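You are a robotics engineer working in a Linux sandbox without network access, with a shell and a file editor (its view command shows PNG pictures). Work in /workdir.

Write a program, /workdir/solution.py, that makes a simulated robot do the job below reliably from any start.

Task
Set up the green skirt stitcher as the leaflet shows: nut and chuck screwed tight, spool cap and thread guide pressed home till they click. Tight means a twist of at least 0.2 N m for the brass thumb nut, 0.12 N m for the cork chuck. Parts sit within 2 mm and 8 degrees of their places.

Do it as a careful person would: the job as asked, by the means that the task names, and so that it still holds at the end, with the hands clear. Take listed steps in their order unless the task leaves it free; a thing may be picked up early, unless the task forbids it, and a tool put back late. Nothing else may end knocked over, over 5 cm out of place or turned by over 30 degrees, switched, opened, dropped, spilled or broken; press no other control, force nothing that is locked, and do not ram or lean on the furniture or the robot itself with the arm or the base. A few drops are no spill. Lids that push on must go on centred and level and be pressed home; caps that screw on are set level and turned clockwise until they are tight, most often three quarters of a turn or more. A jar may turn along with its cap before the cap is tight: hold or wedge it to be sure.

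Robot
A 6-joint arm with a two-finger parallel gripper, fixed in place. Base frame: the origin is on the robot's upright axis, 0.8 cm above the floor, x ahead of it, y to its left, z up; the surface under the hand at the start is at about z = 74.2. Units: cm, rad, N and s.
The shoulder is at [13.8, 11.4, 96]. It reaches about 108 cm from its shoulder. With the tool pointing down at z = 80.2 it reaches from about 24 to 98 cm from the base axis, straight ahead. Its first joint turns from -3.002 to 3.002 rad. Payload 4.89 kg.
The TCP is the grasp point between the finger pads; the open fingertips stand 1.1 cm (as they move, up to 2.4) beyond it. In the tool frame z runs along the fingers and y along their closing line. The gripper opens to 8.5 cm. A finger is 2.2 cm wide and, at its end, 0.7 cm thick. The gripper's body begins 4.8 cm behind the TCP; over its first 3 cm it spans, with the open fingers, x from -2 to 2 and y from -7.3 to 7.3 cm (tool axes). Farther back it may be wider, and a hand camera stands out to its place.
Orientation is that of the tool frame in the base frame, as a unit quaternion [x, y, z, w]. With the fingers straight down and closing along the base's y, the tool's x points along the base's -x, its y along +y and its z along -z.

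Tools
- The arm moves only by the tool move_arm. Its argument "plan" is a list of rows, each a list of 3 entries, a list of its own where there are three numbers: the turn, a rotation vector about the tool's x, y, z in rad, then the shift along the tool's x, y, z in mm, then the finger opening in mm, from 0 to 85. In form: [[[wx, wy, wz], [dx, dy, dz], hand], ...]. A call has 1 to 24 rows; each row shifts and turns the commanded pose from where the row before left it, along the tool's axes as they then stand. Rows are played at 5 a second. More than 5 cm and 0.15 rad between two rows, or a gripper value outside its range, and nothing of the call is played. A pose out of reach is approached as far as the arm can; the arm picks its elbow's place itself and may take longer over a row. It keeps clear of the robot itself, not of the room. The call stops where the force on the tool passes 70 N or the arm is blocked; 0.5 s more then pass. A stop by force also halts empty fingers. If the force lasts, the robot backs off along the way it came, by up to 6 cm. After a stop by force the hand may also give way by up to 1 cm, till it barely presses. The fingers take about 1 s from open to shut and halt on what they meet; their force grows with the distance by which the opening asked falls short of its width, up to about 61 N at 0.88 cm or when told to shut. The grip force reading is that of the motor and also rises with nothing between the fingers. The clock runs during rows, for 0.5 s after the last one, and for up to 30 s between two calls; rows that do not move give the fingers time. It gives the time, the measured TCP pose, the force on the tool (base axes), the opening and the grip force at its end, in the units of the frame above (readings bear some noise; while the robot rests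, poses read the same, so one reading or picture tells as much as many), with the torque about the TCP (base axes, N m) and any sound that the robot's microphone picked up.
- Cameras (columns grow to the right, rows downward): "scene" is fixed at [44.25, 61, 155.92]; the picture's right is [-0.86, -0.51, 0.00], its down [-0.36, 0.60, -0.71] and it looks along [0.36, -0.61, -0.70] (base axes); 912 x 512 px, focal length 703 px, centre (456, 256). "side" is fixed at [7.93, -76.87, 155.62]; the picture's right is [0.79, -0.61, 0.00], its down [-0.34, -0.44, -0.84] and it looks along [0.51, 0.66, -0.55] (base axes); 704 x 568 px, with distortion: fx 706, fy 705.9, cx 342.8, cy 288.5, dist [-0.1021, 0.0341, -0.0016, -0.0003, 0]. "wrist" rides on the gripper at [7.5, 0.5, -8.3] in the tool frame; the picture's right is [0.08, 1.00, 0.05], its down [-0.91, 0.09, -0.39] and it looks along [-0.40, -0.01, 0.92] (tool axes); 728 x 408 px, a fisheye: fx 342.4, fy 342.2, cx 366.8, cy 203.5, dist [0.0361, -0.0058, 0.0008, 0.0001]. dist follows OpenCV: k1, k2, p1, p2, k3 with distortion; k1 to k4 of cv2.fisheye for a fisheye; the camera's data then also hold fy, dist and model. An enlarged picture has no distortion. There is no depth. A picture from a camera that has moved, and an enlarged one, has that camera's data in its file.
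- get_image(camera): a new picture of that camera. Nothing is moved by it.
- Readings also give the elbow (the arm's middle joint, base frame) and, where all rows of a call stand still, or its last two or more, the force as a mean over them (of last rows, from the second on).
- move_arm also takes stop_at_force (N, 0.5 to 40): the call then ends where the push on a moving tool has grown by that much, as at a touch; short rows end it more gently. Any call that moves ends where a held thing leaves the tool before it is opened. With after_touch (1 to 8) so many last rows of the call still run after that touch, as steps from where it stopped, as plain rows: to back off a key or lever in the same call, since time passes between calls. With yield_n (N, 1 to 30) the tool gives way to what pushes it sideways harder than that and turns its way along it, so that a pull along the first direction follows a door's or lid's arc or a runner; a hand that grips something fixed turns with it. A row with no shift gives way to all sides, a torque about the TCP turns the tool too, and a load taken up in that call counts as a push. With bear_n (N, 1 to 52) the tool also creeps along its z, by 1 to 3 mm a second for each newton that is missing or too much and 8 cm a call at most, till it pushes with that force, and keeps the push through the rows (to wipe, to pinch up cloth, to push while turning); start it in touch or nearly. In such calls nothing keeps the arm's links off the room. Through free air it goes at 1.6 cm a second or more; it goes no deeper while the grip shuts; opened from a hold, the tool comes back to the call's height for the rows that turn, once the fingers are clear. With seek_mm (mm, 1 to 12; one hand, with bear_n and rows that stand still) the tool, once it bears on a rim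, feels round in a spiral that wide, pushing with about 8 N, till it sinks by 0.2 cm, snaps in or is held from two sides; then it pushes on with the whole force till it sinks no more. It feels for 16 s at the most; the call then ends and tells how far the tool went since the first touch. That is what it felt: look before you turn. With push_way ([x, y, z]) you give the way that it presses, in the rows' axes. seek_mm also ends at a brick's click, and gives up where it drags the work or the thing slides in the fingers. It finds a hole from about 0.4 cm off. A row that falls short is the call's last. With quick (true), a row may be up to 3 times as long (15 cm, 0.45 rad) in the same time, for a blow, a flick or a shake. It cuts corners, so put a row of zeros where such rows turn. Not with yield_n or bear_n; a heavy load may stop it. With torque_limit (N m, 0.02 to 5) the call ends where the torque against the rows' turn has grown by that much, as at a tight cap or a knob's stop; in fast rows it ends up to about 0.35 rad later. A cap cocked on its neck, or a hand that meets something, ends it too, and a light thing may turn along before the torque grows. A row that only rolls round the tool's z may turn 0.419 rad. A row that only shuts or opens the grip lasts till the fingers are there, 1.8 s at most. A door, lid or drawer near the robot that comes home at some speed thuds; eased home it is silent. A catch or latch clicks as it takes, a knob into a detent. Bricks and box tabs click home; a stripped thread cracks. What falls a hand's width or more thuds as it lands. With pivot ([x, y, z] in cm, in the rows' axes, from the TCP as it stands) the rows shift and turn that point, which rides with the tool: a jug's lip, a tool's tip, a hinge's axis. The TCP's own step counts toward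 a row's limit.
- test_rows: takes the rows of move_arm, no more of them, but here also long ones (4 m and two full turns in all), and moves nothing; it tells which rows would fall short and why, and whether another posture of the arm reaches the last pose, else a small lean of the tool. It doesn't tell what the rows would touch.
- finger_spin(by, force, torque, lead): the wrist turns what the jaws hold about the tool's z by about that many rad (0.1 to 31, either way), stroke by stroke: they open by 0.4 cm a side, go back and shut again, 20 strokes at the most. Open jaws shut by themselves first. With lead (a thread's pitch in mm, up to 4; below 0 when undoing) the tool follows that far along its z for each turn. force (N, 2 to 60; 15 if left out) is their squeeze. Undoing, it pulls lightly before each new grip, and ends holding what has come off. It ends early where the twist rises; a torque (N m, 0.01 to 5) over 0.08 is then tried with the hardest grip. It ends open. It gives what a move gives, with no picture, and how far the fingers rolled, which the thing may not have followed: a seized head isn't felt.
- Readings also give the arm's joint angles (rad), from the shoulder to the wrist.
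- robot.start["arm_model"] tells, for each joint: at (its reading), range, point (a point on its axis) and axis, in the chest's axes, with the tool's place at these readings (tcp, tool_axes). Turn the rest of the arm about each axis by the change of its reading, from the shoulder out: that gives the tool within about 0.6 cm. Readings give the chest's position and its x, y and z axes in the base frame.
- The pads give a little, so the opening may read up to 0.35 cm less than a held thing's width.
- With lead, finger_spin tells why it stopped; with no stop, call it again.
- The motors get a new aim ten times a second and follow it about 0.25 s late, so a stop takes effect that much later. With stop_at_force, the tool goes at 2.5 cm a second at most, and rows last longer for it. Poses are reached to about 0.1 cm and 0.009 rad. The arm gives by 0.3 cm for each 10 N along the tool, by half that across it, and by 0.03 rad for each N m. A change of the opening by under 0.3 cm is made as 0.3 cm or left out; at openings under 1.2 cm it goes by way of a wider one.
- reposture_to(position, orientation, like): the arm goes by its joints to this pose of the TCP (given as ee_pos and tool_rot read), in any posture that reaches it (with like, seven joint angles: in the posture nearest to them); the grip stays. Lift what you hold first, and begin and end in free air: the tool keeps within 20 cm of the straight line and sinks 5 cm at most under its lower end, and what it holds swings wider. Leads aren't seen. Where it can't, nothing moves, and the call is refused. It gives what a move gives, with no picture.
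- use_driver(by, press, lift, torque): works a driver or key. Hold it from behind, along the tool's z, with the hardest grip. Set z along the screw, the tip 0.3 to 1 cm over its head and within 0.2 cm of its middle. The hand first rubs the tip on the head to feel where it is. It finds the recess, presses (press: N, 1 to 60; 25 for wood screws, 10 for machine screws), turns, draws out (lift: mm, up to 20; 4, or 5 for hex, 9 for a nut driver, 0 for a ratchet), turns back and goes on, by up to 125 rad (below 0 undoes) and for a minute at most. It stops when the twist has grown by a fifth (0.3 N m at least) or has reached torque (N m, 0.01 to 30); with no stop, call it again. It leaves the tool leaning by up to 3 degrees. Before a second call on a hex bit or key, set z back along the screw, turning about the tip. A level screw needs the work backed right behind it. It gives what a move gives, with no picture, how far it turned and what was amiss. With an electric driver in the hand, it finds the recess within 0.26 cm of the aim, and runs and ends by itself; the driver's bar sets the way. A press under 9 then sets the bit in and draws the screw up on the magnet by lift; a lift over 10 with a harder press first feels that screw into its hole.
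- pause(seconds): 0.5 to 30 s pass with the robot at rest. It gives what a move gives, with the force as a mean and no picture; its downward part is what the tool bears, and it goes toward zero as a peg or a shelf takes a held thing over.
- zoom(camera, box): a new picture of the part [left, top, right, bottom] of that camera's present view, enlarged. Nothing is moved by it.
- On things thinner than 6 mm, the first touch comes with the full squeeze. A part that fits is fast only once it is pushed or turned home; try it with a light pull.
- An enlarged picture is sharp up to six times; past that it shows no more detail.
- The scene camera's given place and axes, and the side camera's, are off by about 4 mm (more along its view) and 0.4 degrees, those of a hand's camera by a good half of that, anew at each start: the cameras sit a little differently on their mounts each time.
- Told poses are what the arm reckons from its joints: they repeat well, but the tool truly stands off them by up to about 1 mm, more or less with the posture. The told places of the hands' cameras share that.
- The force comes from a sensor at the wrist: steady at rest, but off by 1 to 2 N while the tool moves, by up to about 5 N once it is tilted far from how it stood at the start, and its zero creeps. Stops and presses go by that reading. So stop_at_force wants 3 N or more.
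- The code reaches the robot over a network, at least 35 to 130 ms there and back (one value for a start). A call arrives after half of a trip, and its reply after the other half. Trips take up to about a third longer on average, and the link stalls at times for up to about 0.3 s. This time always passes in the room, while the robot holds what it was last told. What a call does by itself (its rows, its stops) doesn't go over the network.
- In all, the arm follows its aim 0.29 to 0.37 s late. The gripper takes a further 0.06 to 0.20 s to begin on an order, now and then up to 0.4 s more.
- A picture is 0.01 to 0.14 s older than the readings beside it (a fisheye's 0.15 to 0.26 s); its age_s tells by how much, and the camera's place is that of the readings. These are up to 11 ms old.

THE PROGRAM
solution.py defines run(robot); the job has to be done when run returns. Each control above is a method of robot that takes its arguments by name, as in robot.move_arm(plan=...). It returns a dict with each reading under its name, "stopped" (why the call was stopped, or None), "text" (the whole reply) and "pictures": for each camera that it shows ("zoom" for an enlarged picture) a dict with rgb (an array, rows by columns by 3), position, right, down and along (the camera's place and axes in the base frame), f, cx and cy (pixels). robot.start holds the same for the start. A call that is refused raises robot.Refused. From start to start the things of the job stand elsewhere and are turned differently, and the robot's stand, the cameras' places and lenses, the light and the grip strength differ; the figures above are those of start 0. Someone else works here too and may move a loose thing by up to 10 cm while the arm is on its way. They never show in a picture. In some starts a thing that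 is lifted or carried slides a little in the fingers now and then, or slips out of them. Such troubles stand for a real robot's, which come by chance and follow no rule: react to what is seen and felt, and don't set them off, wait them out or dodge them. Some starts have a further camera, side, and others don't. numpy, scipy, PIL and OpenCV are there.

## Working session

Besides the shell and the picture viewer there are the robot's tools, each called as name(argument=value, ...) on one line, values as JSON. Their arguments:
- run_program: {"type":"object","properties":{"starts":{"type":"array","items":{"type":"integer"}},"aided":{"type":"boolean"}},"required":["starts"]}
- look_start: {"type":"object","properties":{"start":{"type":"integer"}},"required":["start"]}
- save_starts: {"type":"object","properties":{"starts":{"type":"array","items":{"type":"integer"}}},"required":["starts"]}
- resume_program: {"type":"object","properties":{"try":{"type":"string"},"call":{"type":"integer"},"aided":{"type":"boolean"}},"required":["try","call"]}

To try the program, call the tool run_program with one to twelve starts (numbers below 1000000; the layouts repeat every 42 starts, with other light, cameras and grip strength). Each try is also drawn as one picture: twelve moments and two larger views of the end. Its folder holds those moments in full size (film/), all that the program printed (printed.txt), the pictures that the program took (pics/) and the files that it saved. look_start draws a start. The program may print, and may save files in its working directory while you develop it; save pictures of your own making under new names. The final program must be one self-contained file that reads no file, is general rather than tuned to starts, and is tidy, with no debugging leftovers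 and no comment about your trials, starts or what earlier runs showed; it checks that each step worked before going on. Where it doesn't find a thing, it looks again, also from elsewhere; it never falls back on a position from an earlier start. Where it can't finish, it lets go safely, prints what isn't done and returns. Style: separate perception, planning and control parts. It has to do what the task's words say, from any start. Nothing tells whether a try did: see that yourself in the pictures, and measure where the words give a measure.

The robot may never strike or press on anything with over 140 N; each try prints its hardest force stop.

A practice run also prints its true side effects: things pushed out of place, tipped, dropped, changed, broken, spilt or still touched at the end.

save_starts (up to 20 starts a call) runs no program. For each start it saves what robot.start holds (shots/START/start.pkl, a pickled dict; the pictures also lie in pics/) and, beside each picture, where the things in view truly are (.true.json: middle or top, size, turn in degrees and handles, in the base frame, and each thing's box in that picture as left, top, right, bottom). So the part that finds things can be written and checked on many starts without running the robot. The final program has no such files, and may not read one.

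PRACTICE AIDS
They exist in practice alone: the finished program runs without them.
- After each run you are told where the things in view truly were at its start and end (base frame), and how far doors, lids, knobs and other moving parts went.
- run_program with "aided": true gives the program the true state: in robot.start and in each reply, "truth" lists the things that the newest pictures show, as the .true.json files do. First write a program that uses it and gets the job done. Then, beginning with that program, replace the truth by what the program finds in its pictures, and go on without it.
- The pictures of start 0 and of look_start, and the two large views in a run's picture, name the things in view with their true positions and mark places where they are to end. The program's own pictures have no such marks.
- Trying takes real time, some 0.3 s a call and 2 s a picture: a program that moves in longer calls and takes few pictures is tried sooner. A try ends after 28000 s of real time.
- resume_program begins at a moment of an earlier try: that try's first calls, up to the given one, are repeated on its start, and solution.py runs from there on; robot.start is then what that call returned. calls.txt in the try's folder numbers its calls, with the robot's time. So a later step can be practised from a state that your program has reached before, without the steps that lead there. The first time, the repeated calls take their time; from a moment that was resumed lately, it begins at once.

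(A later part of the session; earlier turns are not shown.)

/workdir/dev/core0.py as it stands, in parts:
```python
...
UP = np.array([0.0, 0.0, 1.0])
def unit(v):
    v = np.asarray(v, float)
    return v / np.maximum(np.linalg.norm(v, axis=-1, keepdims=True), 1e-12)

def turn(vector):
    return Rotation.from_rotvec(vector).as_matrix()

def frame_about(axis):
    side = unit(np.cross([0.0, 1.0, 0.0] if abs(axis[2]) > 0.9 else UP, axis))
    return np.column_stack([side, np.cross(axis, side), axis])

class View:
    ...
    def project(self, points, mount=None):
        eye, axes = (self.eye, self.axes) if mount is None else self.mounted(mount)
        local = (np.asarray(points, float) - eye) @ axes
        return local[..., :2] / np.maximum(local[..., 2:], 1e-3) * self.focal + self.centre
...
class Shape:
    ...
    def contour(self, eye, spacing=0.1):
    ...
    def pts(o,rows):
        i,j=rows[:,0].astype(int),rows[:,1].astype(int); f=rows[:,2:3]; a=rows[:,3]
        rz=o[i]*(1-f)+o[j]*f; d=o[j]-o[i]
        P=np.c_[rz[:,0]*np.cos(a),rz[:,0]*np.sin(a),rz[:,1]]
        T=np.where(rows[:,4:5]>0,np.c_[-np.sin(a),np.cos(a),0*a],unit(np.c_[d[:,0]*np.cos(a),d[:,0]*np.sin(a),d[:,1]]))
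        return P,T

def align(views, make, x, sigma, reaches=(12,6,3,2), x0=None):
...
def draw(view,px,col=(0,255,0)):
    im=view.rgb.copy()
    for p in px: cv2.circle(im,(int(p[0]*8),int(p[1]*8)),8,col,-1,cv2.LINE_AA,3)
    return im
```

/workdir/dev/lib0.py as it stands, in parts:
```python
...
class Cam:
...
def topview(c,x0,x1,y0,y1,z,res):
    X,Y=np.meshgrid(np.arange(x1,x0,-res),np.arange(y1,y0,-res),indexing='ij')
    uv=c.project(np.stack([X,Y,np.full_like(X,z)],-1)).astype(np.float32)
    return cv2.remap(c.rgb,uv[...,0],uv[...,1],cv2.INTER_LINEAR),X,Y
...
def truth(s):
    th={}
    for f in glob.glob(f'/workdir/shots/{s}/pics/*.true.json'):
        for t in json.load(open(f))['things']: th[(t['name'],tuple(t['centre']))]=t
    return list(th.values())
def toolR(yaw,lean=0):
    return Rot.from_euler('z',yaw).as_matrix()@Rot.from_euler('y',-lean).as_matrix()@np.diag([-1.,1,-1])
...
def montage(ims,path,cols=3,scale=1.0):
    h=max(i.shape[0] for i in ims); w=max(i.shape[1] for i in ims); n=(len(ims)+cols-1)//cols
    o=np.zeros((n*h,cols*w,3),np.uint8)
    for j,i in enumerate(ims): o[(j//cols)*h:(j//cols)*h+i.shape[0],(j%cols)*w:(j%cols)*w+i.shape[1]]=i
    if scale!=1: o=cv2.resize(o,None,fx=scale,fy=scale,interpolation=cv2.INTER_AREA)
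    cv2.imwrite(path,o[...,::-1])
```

View /workdir/v/a.png

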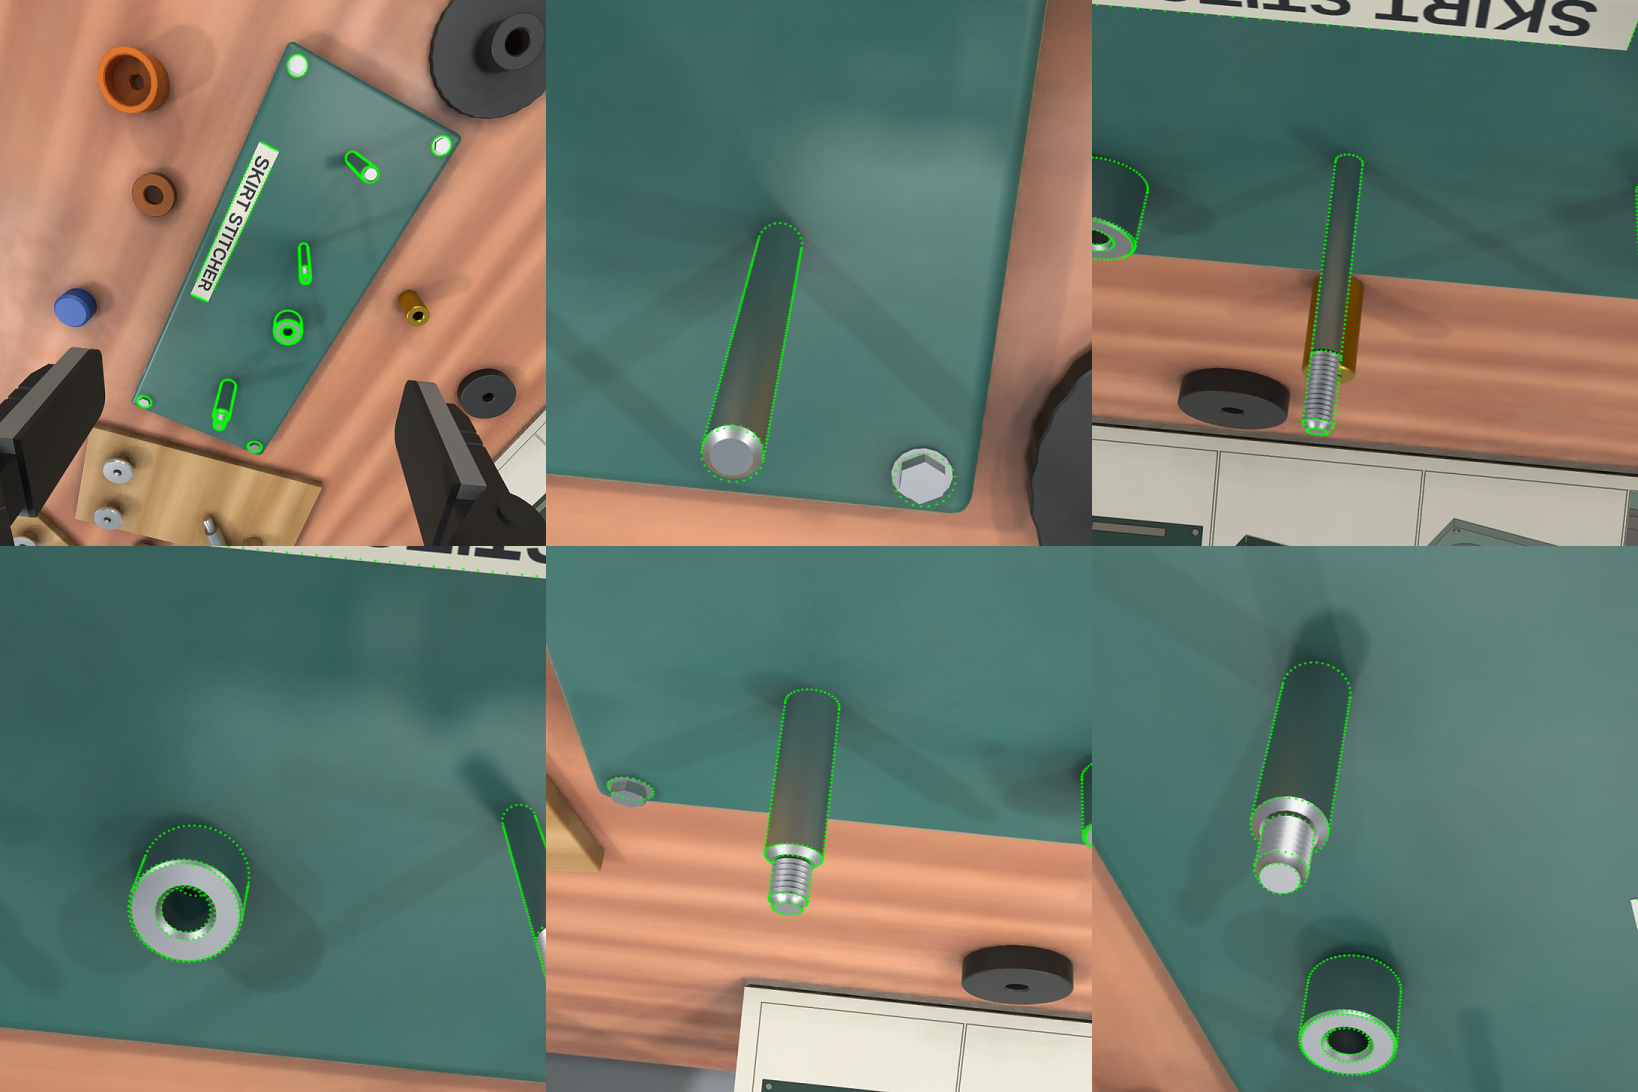

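```bash
cd /workdir/dev; cat > t5.py <<'EOF'
from lib0 import montage,pickle,truth
from core0 import *
L=pickle.load(open('../runs/003_start0/log.pkl','rb'))
m=np.load('mount0.npy'); T=truth(0)
def tube(R,r,h,c,ci): return [(r+ci,0),(R-c,0),(R,c),(R,h-c),(R-c,h),(r+ci,h),(r,h-ci),(r,ci)]
M={'spool seat':(tube,dict(R=2.2,r=.45,h=1.,c=.06,ci=.1)),
'bronze ring':(tube,dict(R=1.5,r=.65,h=.8,c=.06,ci=.08)),
'brass pillar':(tube,dict(R=.8,r=.34,h=3.,c=.06,ci=.08)),
'tension disc':(tube,dict(R=1.4,r=.34,h=.4,c=.1,ci=.07)),
'tension buffer':(tube,dict(R=.9,r=.34,h=1.2,c=.13,ci=.08)),
'brass thumb nut':(lambda R,r,h,c,ci,R2,h2:[(r,0),(R2,0),(R2,h2),(R,h2),(R,h-c),(R-c,h),(r+ci,h),(r,h-ci)],dict(R=1.33,r=.33,h=1.5,c=.05,ci=.08,R2=.8,h2=.5)),
'spool cap':(lambda R,h,c,c0:[(0,0),(R-c0,0),(R,c0),(R,h-c),(R-c,h),(0,h)],dict(R=1.4,h=1.5,c=.18,c0=.05)),
'cork chuck':(lambda R,h,c,r,r2,h2,ci:[(r,0),(R-c,0),(R,c),(R,h-c),(R-c,h),(r2+ci,h),(r2,h-ci),(r2,h2),(r+ci,h2),(r,h2-ci)],dict(R=1.8,h=2.7,c=.06,r=.45,r2=1.35,h2=1.2,ci=.08)),
'hand wheel':(lambda R,h,c,r,R2,h2,ci:[(r,0),(R,0),(R,h2-c),(R-c,h2),(R2,h2),(R2,h-c),(R2-c,h),(r+ci,h),(r,h-ci)],dict(R=3.97,h=3.,c=.05,r=.65,R2=1.4,h2=.8,ci=.08)),
'thread spool':(lambda R,h,c,r,R2,t,ci:[(r,0),(R,0),(R,t),(R2,t),(R2,h-t),(R,h-t),(R,h-c),(R-c,h),(r+ci,h),(r,h-ci)],dict(R=1.9,h=5.5,c=.05,r=.45,R2=1.65,t=.3,ci=.08)),
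'thread guide':(lambda r,l,R,l2,R2,l3,g,l4,l5,l6,r7,h:[(0,0),(r-.1,0),(r,.1),(r,l),(R,l),(R,l2),(R2,l2),(R2,l3),(g,l4),(R2,l5),(R2,l6),(r7,h),(0,h)],dict(r=.4,l=1.4,R=.7,l2=4.2,R2=.9,l3=4.5,g=.55,l4=4.9,l5=5.3,l6=5.5,r7=.5,h=5.8))}
ims=[]
for name,(fn,par) in M.items():
    t=sorted([t for t in T if t['name']==name],key=lambda t:t['centre'][1])[0]
    V=[View(l['pic'],m) for l in L if l['tag'].startswith(name)][:2]
    K=list(par); best=None
    for ax in ([UP] if t['tilt']<5 else [unit([np.cos(a),np.sin(a),.06]) for a in np.arange(0,6.28,.15)]):
        F=frame_about(ax)
        def pose(x): R=F@turn([x[3],x[4],0]); return R,x[:3]-R[:,2]*par['h']/2
        def make(x):
            R,p=pose(x); S=Shape(np.abs(fn(**dict(zip(K,x[5:]))))); rows=[S.contour((v.eye-p)@R) for v in V]
            def f(x):
                R,p=pose(x); o=np.array(fn(**dict(zip(K,x[5:]))),float)*1.009; out=[]
                for v,r in zip(V,rows):
                    P,T_=Shape.pts(o,r); out.append((v.project(P@R.T+p),v.project((P+.01*T_)@R.T+p)))
                return out
            return f
        x0=np.r_[t['centre'],0,0,list(par.values())]; tl=.1 if t['tilt']>5 else 1e-4
        r=align(V,make,x0,[.1]*3+[tl]*2+[1e-4]*len(K),(16,10,6))
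        if best is None or r[1]>best[0][1]: best=r,F
    (x,_,_),F=best
    x,sc,rms=align(V,make,x,[.1]*3+[tl]*2+[.003 if k=='h' or(len(V)==1 and k=='R') else .1 for k in K],(12,8,6,4,3,2,2) if t['tilt']>5 else(6,4,3,2,2),x0)
    print(name,(x[:3]-t['centre']).round(2),round(sc,2),round(rms,2),{k:round(float(v),3) for k,v in zip(K,x[5:])})
    o=make(x)(x); ims.append(draw(V[0],o[0][0])[100:640,94:634])
    if t['tilt']>5: ims.append(draw(V[1],o[1][0])[100:640,94:634])
montage(ims,'../v/a.png',4,.8)
EOF
python3 t5.py
```

```text
spool seat [-0.   -0.02  0.18] 0.61 0.78 {'R': 2.196, 'r': 0.443, 'h': 1.011, 'c': 0.042, 'ci': 0.076}
bronze ring [ 0.02  0.06 -0.02] 0.37 0.84 {'R': 1.487, 'r': 0.667, 'h': 0.796, 'c': 0.003, 'ci': 0.051}
brass pillar [ 0.14  0.05 -0.08] 0.54 0.61 {'R': 0.806, 'r': 0.333, 'h': 3.009, 'c': 0.044, 'ci': 0.08}
tension disc [0.09 0.04 0.02] 0.47 0.45 {'R': 1.405, 'r': 0.333, 'h': 0.401, 'c': 0.1, 'ci': 0.062}
tension buffer [0.07 0.03 0.07] 0.54 0.65 {'R': 0.897, 'r': 0.332, 'h': 1.199, 'c': 0.149, 'ci': 0.082}
brass thumb nut [0.06 0.07 0.11] 0.51 0.82 {'R': 1.327, 'r': 0.328, 'h': 1.5, 'c': 0.046, 'ci': 0.078, 'R2': 0.764, 'h2': 0.548}
spool cap [0.04 0.08 0.08] 0.75 0.57 {'R': 1.399, 'h': 1.495, 'c': 0.201, 'c0': -0.0}
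cork chuck [0.07 0.07 0.06] 0.53 0.64 {'R': 1.802, 'h': 2.705, 'c': 0.049, 'r': 0.435, 'r2': 1.377, 'h2': 1.258, 'ci': 0.081}
hand wheel [-0.04 -0.03  0.05] 0.51 0.83 {'R': 3.945, 'h': 2.999, 'c': -0.004, 'r': 0.626, 'R2': 1.387, 'h2': 0.809, 'ci': 0.01}
thread spool [0.04 0.09 0.12] 0.73 0.43 {'R': 1.899, 'h': 5.501, 'c': 0.052, 'r': 0.44, 'R2': 1.708, 't': 0.351, 'ci': 0.08}
thread guide [0.09 0.07 0.03] 0.65 0.38 {'r': 0.401, 'l': 1.396, 'R': 0.701, 'l2': 4.197, 'R2': 0.9, 'l3': 4.504, 'g': 0.628, 'l4': 4.896, 'l5': 5.601, 'l6': 5.602, 'r7': 0.708, 'h': 5.8}
```

View /workdir/v/a.png

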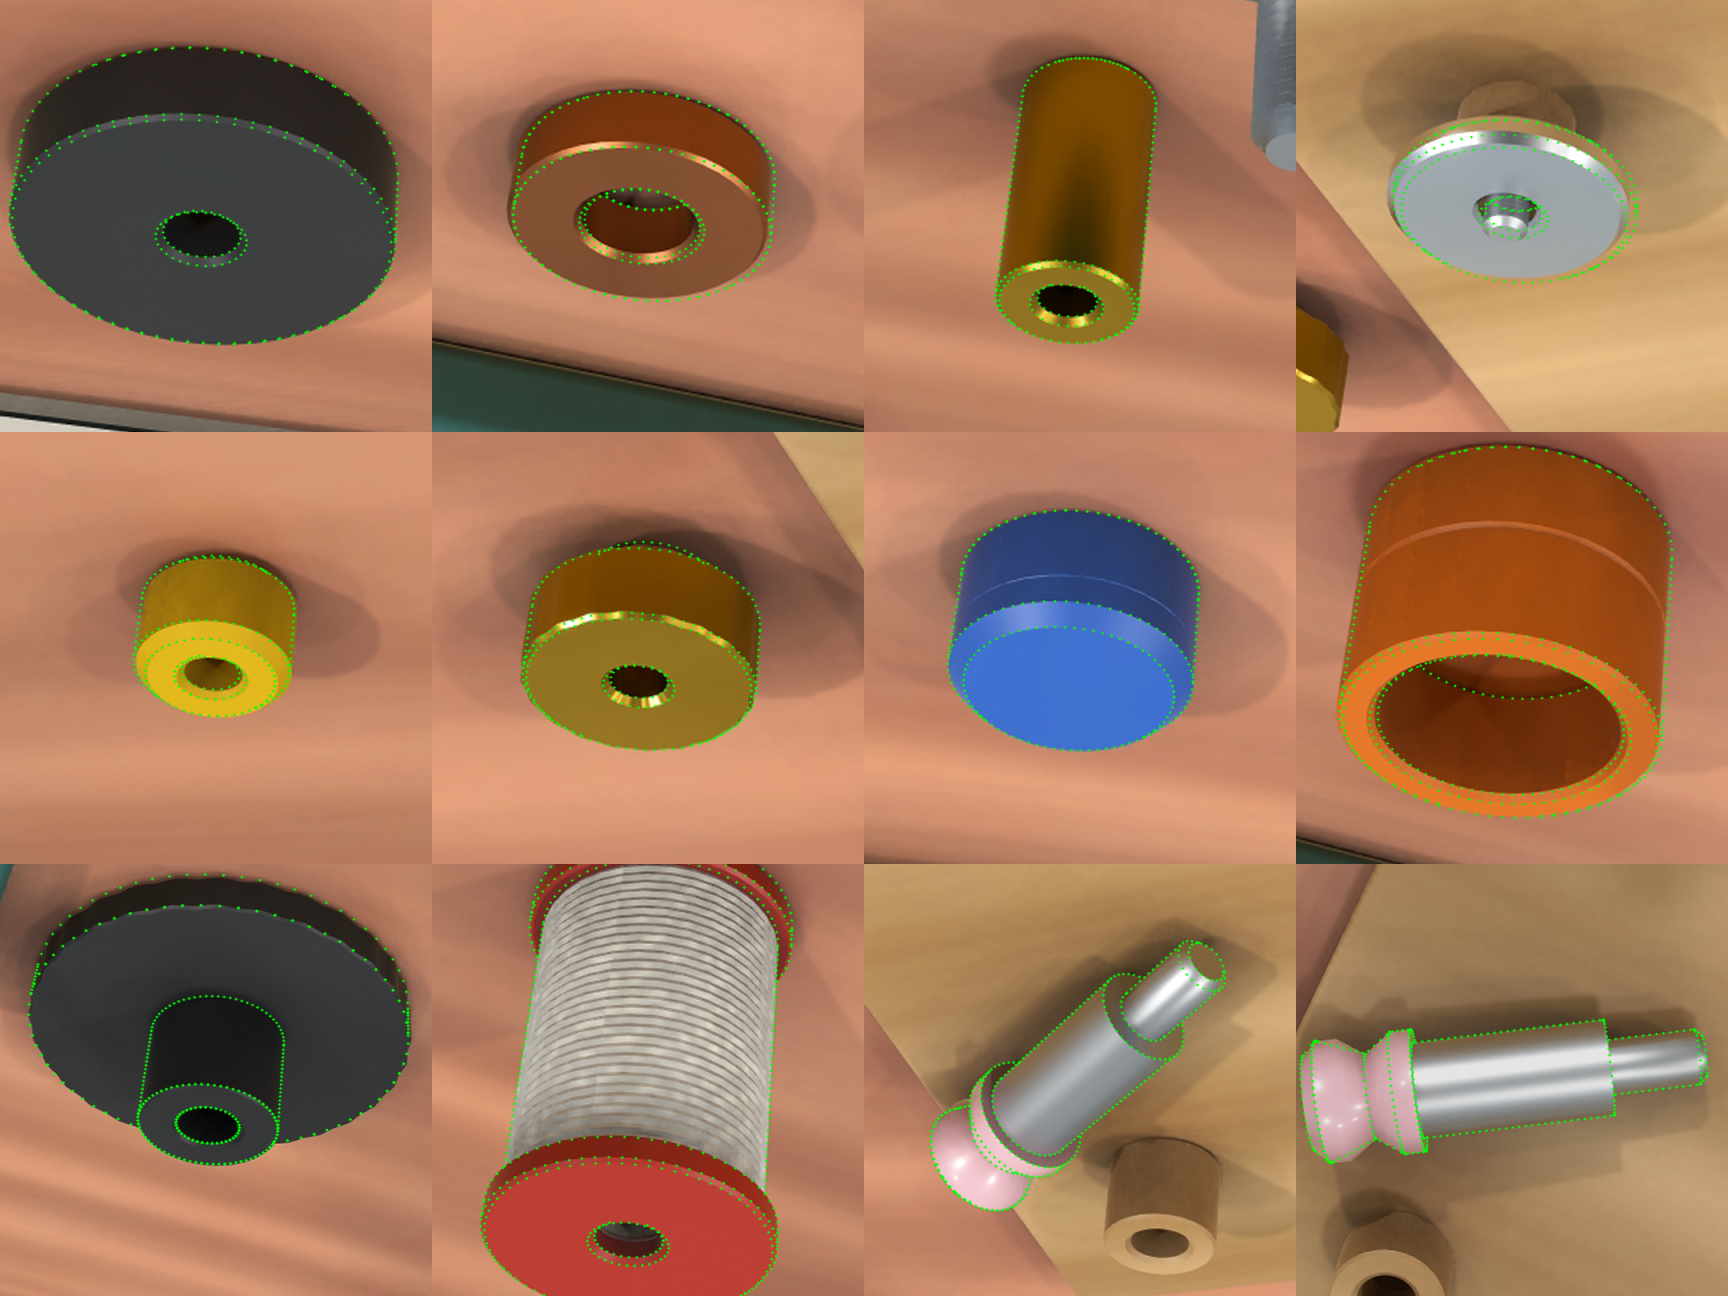

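```bash
cd /workdir/dev; cat > c3.py <<'EOF'
def run(robot):
    st=dict(p=np.array(robot.start['ee_pos']),R=np.array(robot.start['arm_model']['tool_axes']).T)
    st['R']=Rot.from_matrix(st['R']).as_matrix()
    def go(p,R,step=4.,still=0,tag=''):
        R0=st['R'];w=Rot.from_matrix(R0.T@R).as_rotvec(); d=np.array(p)-st['p']
        n=int(max(1,np.ceil(np.linalg.norm(d)/step),np.ceil(np.linalg.norm(w)/0.14)))
        rows=[[(w/n).tolist(),((R0@Rot.from_rotvec(w*i/n).as_matrix()).T@d/n*10).tolist(),85] for i in range(n)]+[[[0]*3,[0]*3,85]]*still
        r=robot.move_arm(plan=rows); st['p']=np.array(p,float);st['R']=R
        e=np.array(r['ee_pos'])-p
        print(tag,e.round(2),Rot.from_matrix(R.T@Rot.from_quat(r['tool_rot']).as_matrix()).as_rotvec().round(3)); return np.array(r['ee_pos'])
    rng=np.random.default_rng(0); P=np.array([76.,6,92]); R=toolR(0); log=[]
    for k in range(8):
        go(P+rng.normal(size=3)*[5,5,1],toolR(rng.normal()*.5,rng.normal()*.2),tag='away')
        go(P,R,tag='back')
        for j in range(2): log.append(robot.zoom(camera='wrist',box=[290,100,440,250])['pictures']['zoom'])
    for k in range(5):
        T=P+rng.normal(size=3); m=go(T,R,tag='new')
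        for j in range(3): m=go(st['p']+T-m,R,tag='   corr'); print('      ->',(m-T).round(2))
    go(P,R)
    for k in range(8): go(st['p']-[0,0,.5],R,step=.1,tag='down')
    for b in ([0,0,728,408],[100,0,628,300],[160,0,568,408],[300,0,428,408],[0,0,100,100],[300.5,100.25,400.5,200.25],[-20,-20,100,100]):
        try:
            p=robot.zoom(camera='wrist',box=b)['pictures']['zoom']; print(b,p['rgb'].shape,p['f'],p['cx'],p['cy'],p['along'])
        except robot.Refused as e: print(b,e)
    print(robot.test_rows(plan=[[[0,0,0],[-400,0,0],85]]))
    print(robot.test_rows(plan=[[[0,0,0],[-40,0,0],85]]))
    pickle.dump(log,open('log.pkl','wb'))
    print(' '*2000)
EOF
cat lib0.py c3.py > ../solution.py
```

```text
(no output)
```

run_program(starts=[0])

```text
start 0: the program ran to its end; ended at 59 s after 70 calls; force stops 0; side effects: none; picture: runs/005_start0/film.png
truly, at the start (base frame, cm): spool seat middle [99.3, 1.6, 74.7], turned -141.0 degrees; thread spool middle [103.0, 34.1, 76.9], turned -14.0 degrees; brass pillar middle [90.0, 7.7, 75.7], turned 135.0 degrees; tension disc middle [70.8, -15.2, 76.2], turned 77.0 degrees; tension disc middle [70.7, -21.6, 76.2], turned -101.0 degrees; tension buffer middle [57.6, -14.8, 74.8], turned 166.0 degrees; bronze ring middle [69.6, 10.2, 74.6], turned 180.0 degrees; hand wheel middle [88.5, 25.0, 75.7], turned 179.0 degrees; spool cap middle [65.0, -0.4, 74.9], turned 60.0 degrees; brass thumb nut middle [74.6, -27.6, 74.9], turned -14.0 degrees; thread guide middle [81.4, -21.8, 75.8], turned 123.0 degrees; cork chuck middle [67.5, 17.1, 75.5], turned -127.0 degrees; yellow disc middle [57.5, -23.7, 76.1], turned 46.0 degrees; steel washer middle [62.7, -28.7, 76.1], turned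 46.0 degrees; peg board middle [63.2, -29.1, 75.4], turned -134.0 degrees; red disc middle [67.9, -33.7, 76.1], turned 46.0 degrees
truly, at the end (base frame, cm): spool seat middle [99.3, 1.6, 74.7], turned -141.0 degrees; thread spool middle [103.0, 34.1, 76.9], turned -14.0 degrees; brass pillar middle [90.0, 7.7, 75.7], turned 135.0 degrees; tension disc middle [70.8, -15.2, 76.2], turned 77.0 degrees; tension disc middle [70.7, -21.6, 76.2], turned -101.0 degrees; tension buffer middle [57.6, -14.8, 74.8], turned 166.0 degrees; bronze ring middle [69.6, 10.2, 74.6], turned 180.0 degrees; hand wheel middle [88.5, 25.0, 75.7], turned 179.0 degrees; spool cap middle [65.0, -0.4, 74.9], turned 60.0 degrees; brass thumb nut middle [74.6, -27.6, 74.9], turned -14.0 degrees; thread guide middle [81.4, -21.8, 75.8], turned 123.0 degrees; cork chuck middle [67.5, 17.1, 75.5], turned -127.0 degrees; parts board middle [78.3, -18.6, 75.4], turned -91.0 degrees; yellow disc middle [57.5, -23.7, 76.1], turned 46.0 degrees; leaflet middle [114.9, 6.9, 86.5], turned -101.0 degrees; steel washer middle [62.7, -28.7, 76.1], turned 46.0 degrees
00, 100] -20 is not a number from 0 to 728
{'stopped': None, 'text': 'would fall short: row 1 (row 1: joint 3 at its end (1 is at the shoulder); short by 19.1 cm and 0.0 rad; no clear posture reaches the last pose from here)', 'would fall short': 'row 1 (row 1: joint 3 at its end (1 is at the shoulder); short by 19.1 cm and 0.0 rad; no clear posture reaches the last pose from here)', 'pictures': {}}
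{'stopped': None, 'text': 'every row is in reach', 'every row is in reach': '', 'pictures': {}}
```

```bash
cd /workdir/dev; cat ../runs/005_start0/printed.txt | cut -c1-600 | grep -v '^ *$'; cat > t6.py <<'EOF'
from lib0 import *
L=pickle.load(open('../runs/005_start0/log.pkl','rb'))
ref=None
for p in L:
    c=Cam(p); im,_,_=topview(c,72,78,2,9,75.88,0.01); g=im.mean(2)
    if ref is None: ref=g
    print(np.round(cv2.phaseCorrelate(ref.copy(),g.copy(),cv2.createHanningWindow(g.shape[::-1],cv2.CV_64F))[0],1),c.pos,p['along'])
EOF
python3 t6.py
```

```text
away [-0.03  0.07  0.03] [0.003 0.001 0.003]
back [ 0.01 -0.04  0.  ] [-0.004 -0.004  0.   ]
away [-0.08 -0.    0.01] [-0.001 -0.002  0.005]
back [-0.04 -0.05  0.06] [ 0.    -0.004  0.002]
away [ 0.01 -0.04  0.08] [-0.    -0.    -0.003]
back [0.01 0.01 0.  ] [0.    0.002 0.004]
away [0.   0.02 0.05] [-0.    -0.001  0.   ]
back [-0.05  0.01  0.02] [ 0.002 -0.004  0.   ]
away [0.03 0.02 0.06] [0.004 0.    0.002]
back [ 0.   -0.04  0.06] [-0.006 -0.002 -0.002]
away [ 0.05 -0.02  0.06] [-0.005  0.002 -0.   ]
back [-0.05 -0.01  0.02] [-0.002 -0.002  0.002]
away [-0.01 -0.01  0.01] [-0.    -0.001 -0.002]
back [-0.02  0.04  0.05] [ 0.    -0.002  0.002]
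away [-0.01 -0.03  0.03] [ 0.    -0.004 -0.003]
back [0.   0.03 0.05] [ 0.    -0.002 -0.002]
new [-0.02 -0.04  0.07] [ 0.    -0.004 -0.002]
   corr [ 0.08 -0.02  0.01] [-0.002 -0.002 -0.002]
      -> [ 0.1   0.03 -0.07]
   corr [ 0.08 -0.06  0.08] [-0.002 -0.002 -0.002]
      -> [-0.   -0.04  0.07]
   corr [0.01 0.   0.06] [-0.002 -0.002 -0.002]
      -> [-0.07  0.07 -0.03]
new [ 0.02 -0.09  0.01] [-0.002  0.    -0.002]
   corr [-0.02 -0.08  0.04] [-0.002 -0.002 -0.002]
      -> [-0.04  0.02  0.02]
   corr [ 0.04 -0.01  0.06] [-0.002 -0.002 -0.002]
      -> [0.06 0.07 0.02]
   corr [-0.02 -0.01  0.12] [-0.002 -0.002 -0.002]
      -> [-0.05  0.01  0.05]
new [-0.02 -0.09  0.07] [ 0.    -0.002 -0.002]
   corr [-0.01 -0.03  0.04] [-0.002 -0.002 -0.002]
      -> [ 0.01  0.06 -0.03]
   corr [ 0.07 -0.06  0.03] [-0.002 -0.002 -0.002]
      -> [ 0.07 -0.03 -0.01]
   corr [-0.01 -0.05  0.03] [-0.002 -0.002 -0.002]
      -> [-0.08  0.01  0.01]
new [ 0.01 -0.08  0.09] [-0.002 -0.002 -0.002]
   corr [-0.03 -0.02  0.09] [-0.002 -0.002 -0.002]
      -> [-0.05  0.05 -0.  ]
   corr [ 0.04 -0.03  0.05] [-0.002 -0.002 -0.002]
      -> [ 0.07 -0.01 -0.03]
   corr [-0.    0.    0.05] [-0.002 -0.002 -0.002]
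      -> [-0.05  0.03 -0.  ]
new [ 0.04 -0.04  0.1 ] [-0.002 -0.002 -0.002]
   corr [0.06 0.01 0.07] [-0.002 -0.002 -0.002]
      -> [ 0.01  0.04 -0.03]
   corr [ 0.02 -0.1   0.04] [-0.002 -0.002 -0.002]
      -> [-0.04 -0.11 -0.03]
   corr [ 0.03 -0.03  0.  ] [-0.002 -0.002 -0.002]
      -> [ 0.    0.07 -0.03]
 [-0.01 -0.07  0.02] [-0.002 -0.002 -0.002]
down [ 0.1  -0.04  0.05] [-0.002 -0.002 -0.002]
down [ 0.11 -0.04  0.06] [-0.002 -0.002 -0.002]
down [ 0.09 -0.04  0.03] [-0.002 -0.002 -0.002]
down [ 0.09 -0.06  0.02] [-0.002 -0.002 -0.002]
down [ 0.1  -0.05  0.05] [-0.002 -0.002 -0.002]
down [ 0.1  -0.04  0.03] [-0.002 -0.002 -0.002]
down [ 0.12 -0.07  0.02] [-0.002 -0.002 -0.002]
down [ 0.09 -0.01  0.03] [-0.002 -0.002 -0.002]
[0, 0, 728, 408] (728, 728, 3) 169.7 363.9 363.9 [ 0.4005 -0.0068 -0.9163]
[100, 0, 628, 300] (728, 728, 3) 330.9 369.9 445.8 [ 0.4005 -0.0068 -0.9163]
[160, 0, 568, 408] (728, 728, 3) 473.8 370.3 362.7 [ 0.4005 -0.0068 -0.9163]
[300, 0, 428, 408] (728, 728, 3) 537.4 368.9 362.7 [ 0.4005 -0.0068 -0.9163]
[0, 0, 100, 100] (728, 728, 3) 414.0 887.7 887.7 [ 0.4005 -0.0068 -0.9163]
[300.5, 100.25, 400.5, 200.25] (728, 728, 3) 2392.8 483.6 751.4 [ 0.4005 -0.0068 -0.9163]
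[-20, -20, 100, 100] -20 is not a number from 0 to 728
{'stopped': None, 'text': 'would fall short: row 1 (row 1: joint 3 at its end (1 is at the shoulder); short by 19.1 cm and 0.0 rad; no clear posture reaches the last pose from here)', 'would fall short': 'row 1 (row 1: joint 3 at its end (1 is at the shoulder); short by 19.1 cm and 0.0 rad; no clear posture reaches the last pose from here)', 'pictures': {}}
{'stopped': None, 'text': 'every row is in reach', 'every row is in reach': '', 'pictures': {}}
[0. 0.] [ 68.54   6.36 100.32] [ 0.4022 -0.0062 -0.9155]
[0.5 6.7] [ 68.53   6.35 100.32] [ 0.4023 -0.0062 -0.9154]
[2.4 7. ] [ 68.48   6.44 100.38] [ 0.4026 -0.0105 -0.9153]
[-3.2  7.7] [ 68.49   6.45 100.38] [ 0.4026 -0.0111 -0.9153]
[1.7 7. ] [ 68.58   6.43 100.37] [ 0.3983 -0.0093 -0.9172]
[-0.7  9.5] [ 68.57   6.44 100.37] [ 0.3987 -0.0095 -0.9171]
[-2.2  5.3] [ 68.49   6.45 100.35] [ 0.4017 -0.0108 -0.9158]
[-0.8  5.3] [ 68.48   6.45 100.35] [ 0.4022 -0.0105 -0.9155]
[ 9.5 10.4] [ 68.53   6.32 100.38] [ 0.4008 -0.0036 -0.9161]
[ 4.4 11.3] [ 68.51   6.32 100.38] [ 0.4011 -0.0041 -0.916 ]
[-8.9 11.3] [ 68.49   6.42 100.35] [ 0.4012 -0.0077 -0.9159]
[-2.1  7. ] [ 68.5    6.41 100.35] [ 0.4012 -0.0075 -0.9159]
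[-3.   8.1] [ 68.51   6.45 100.37] [ 0.4009 -0.0084 -0.916 ]
[-0.2 10.9] [ 68.51   6.44 100.37] [ 0.4002 -0.0087 -0.9164]
[-7.2 14.2] [ 68.54   6.43 100.35] [ 0.4003 -0.0076 -0.9163]
[-1.9  9.3] [ 68.54   6.41 100.37] [ 0.4003 -0.0072 -0.9163]
```

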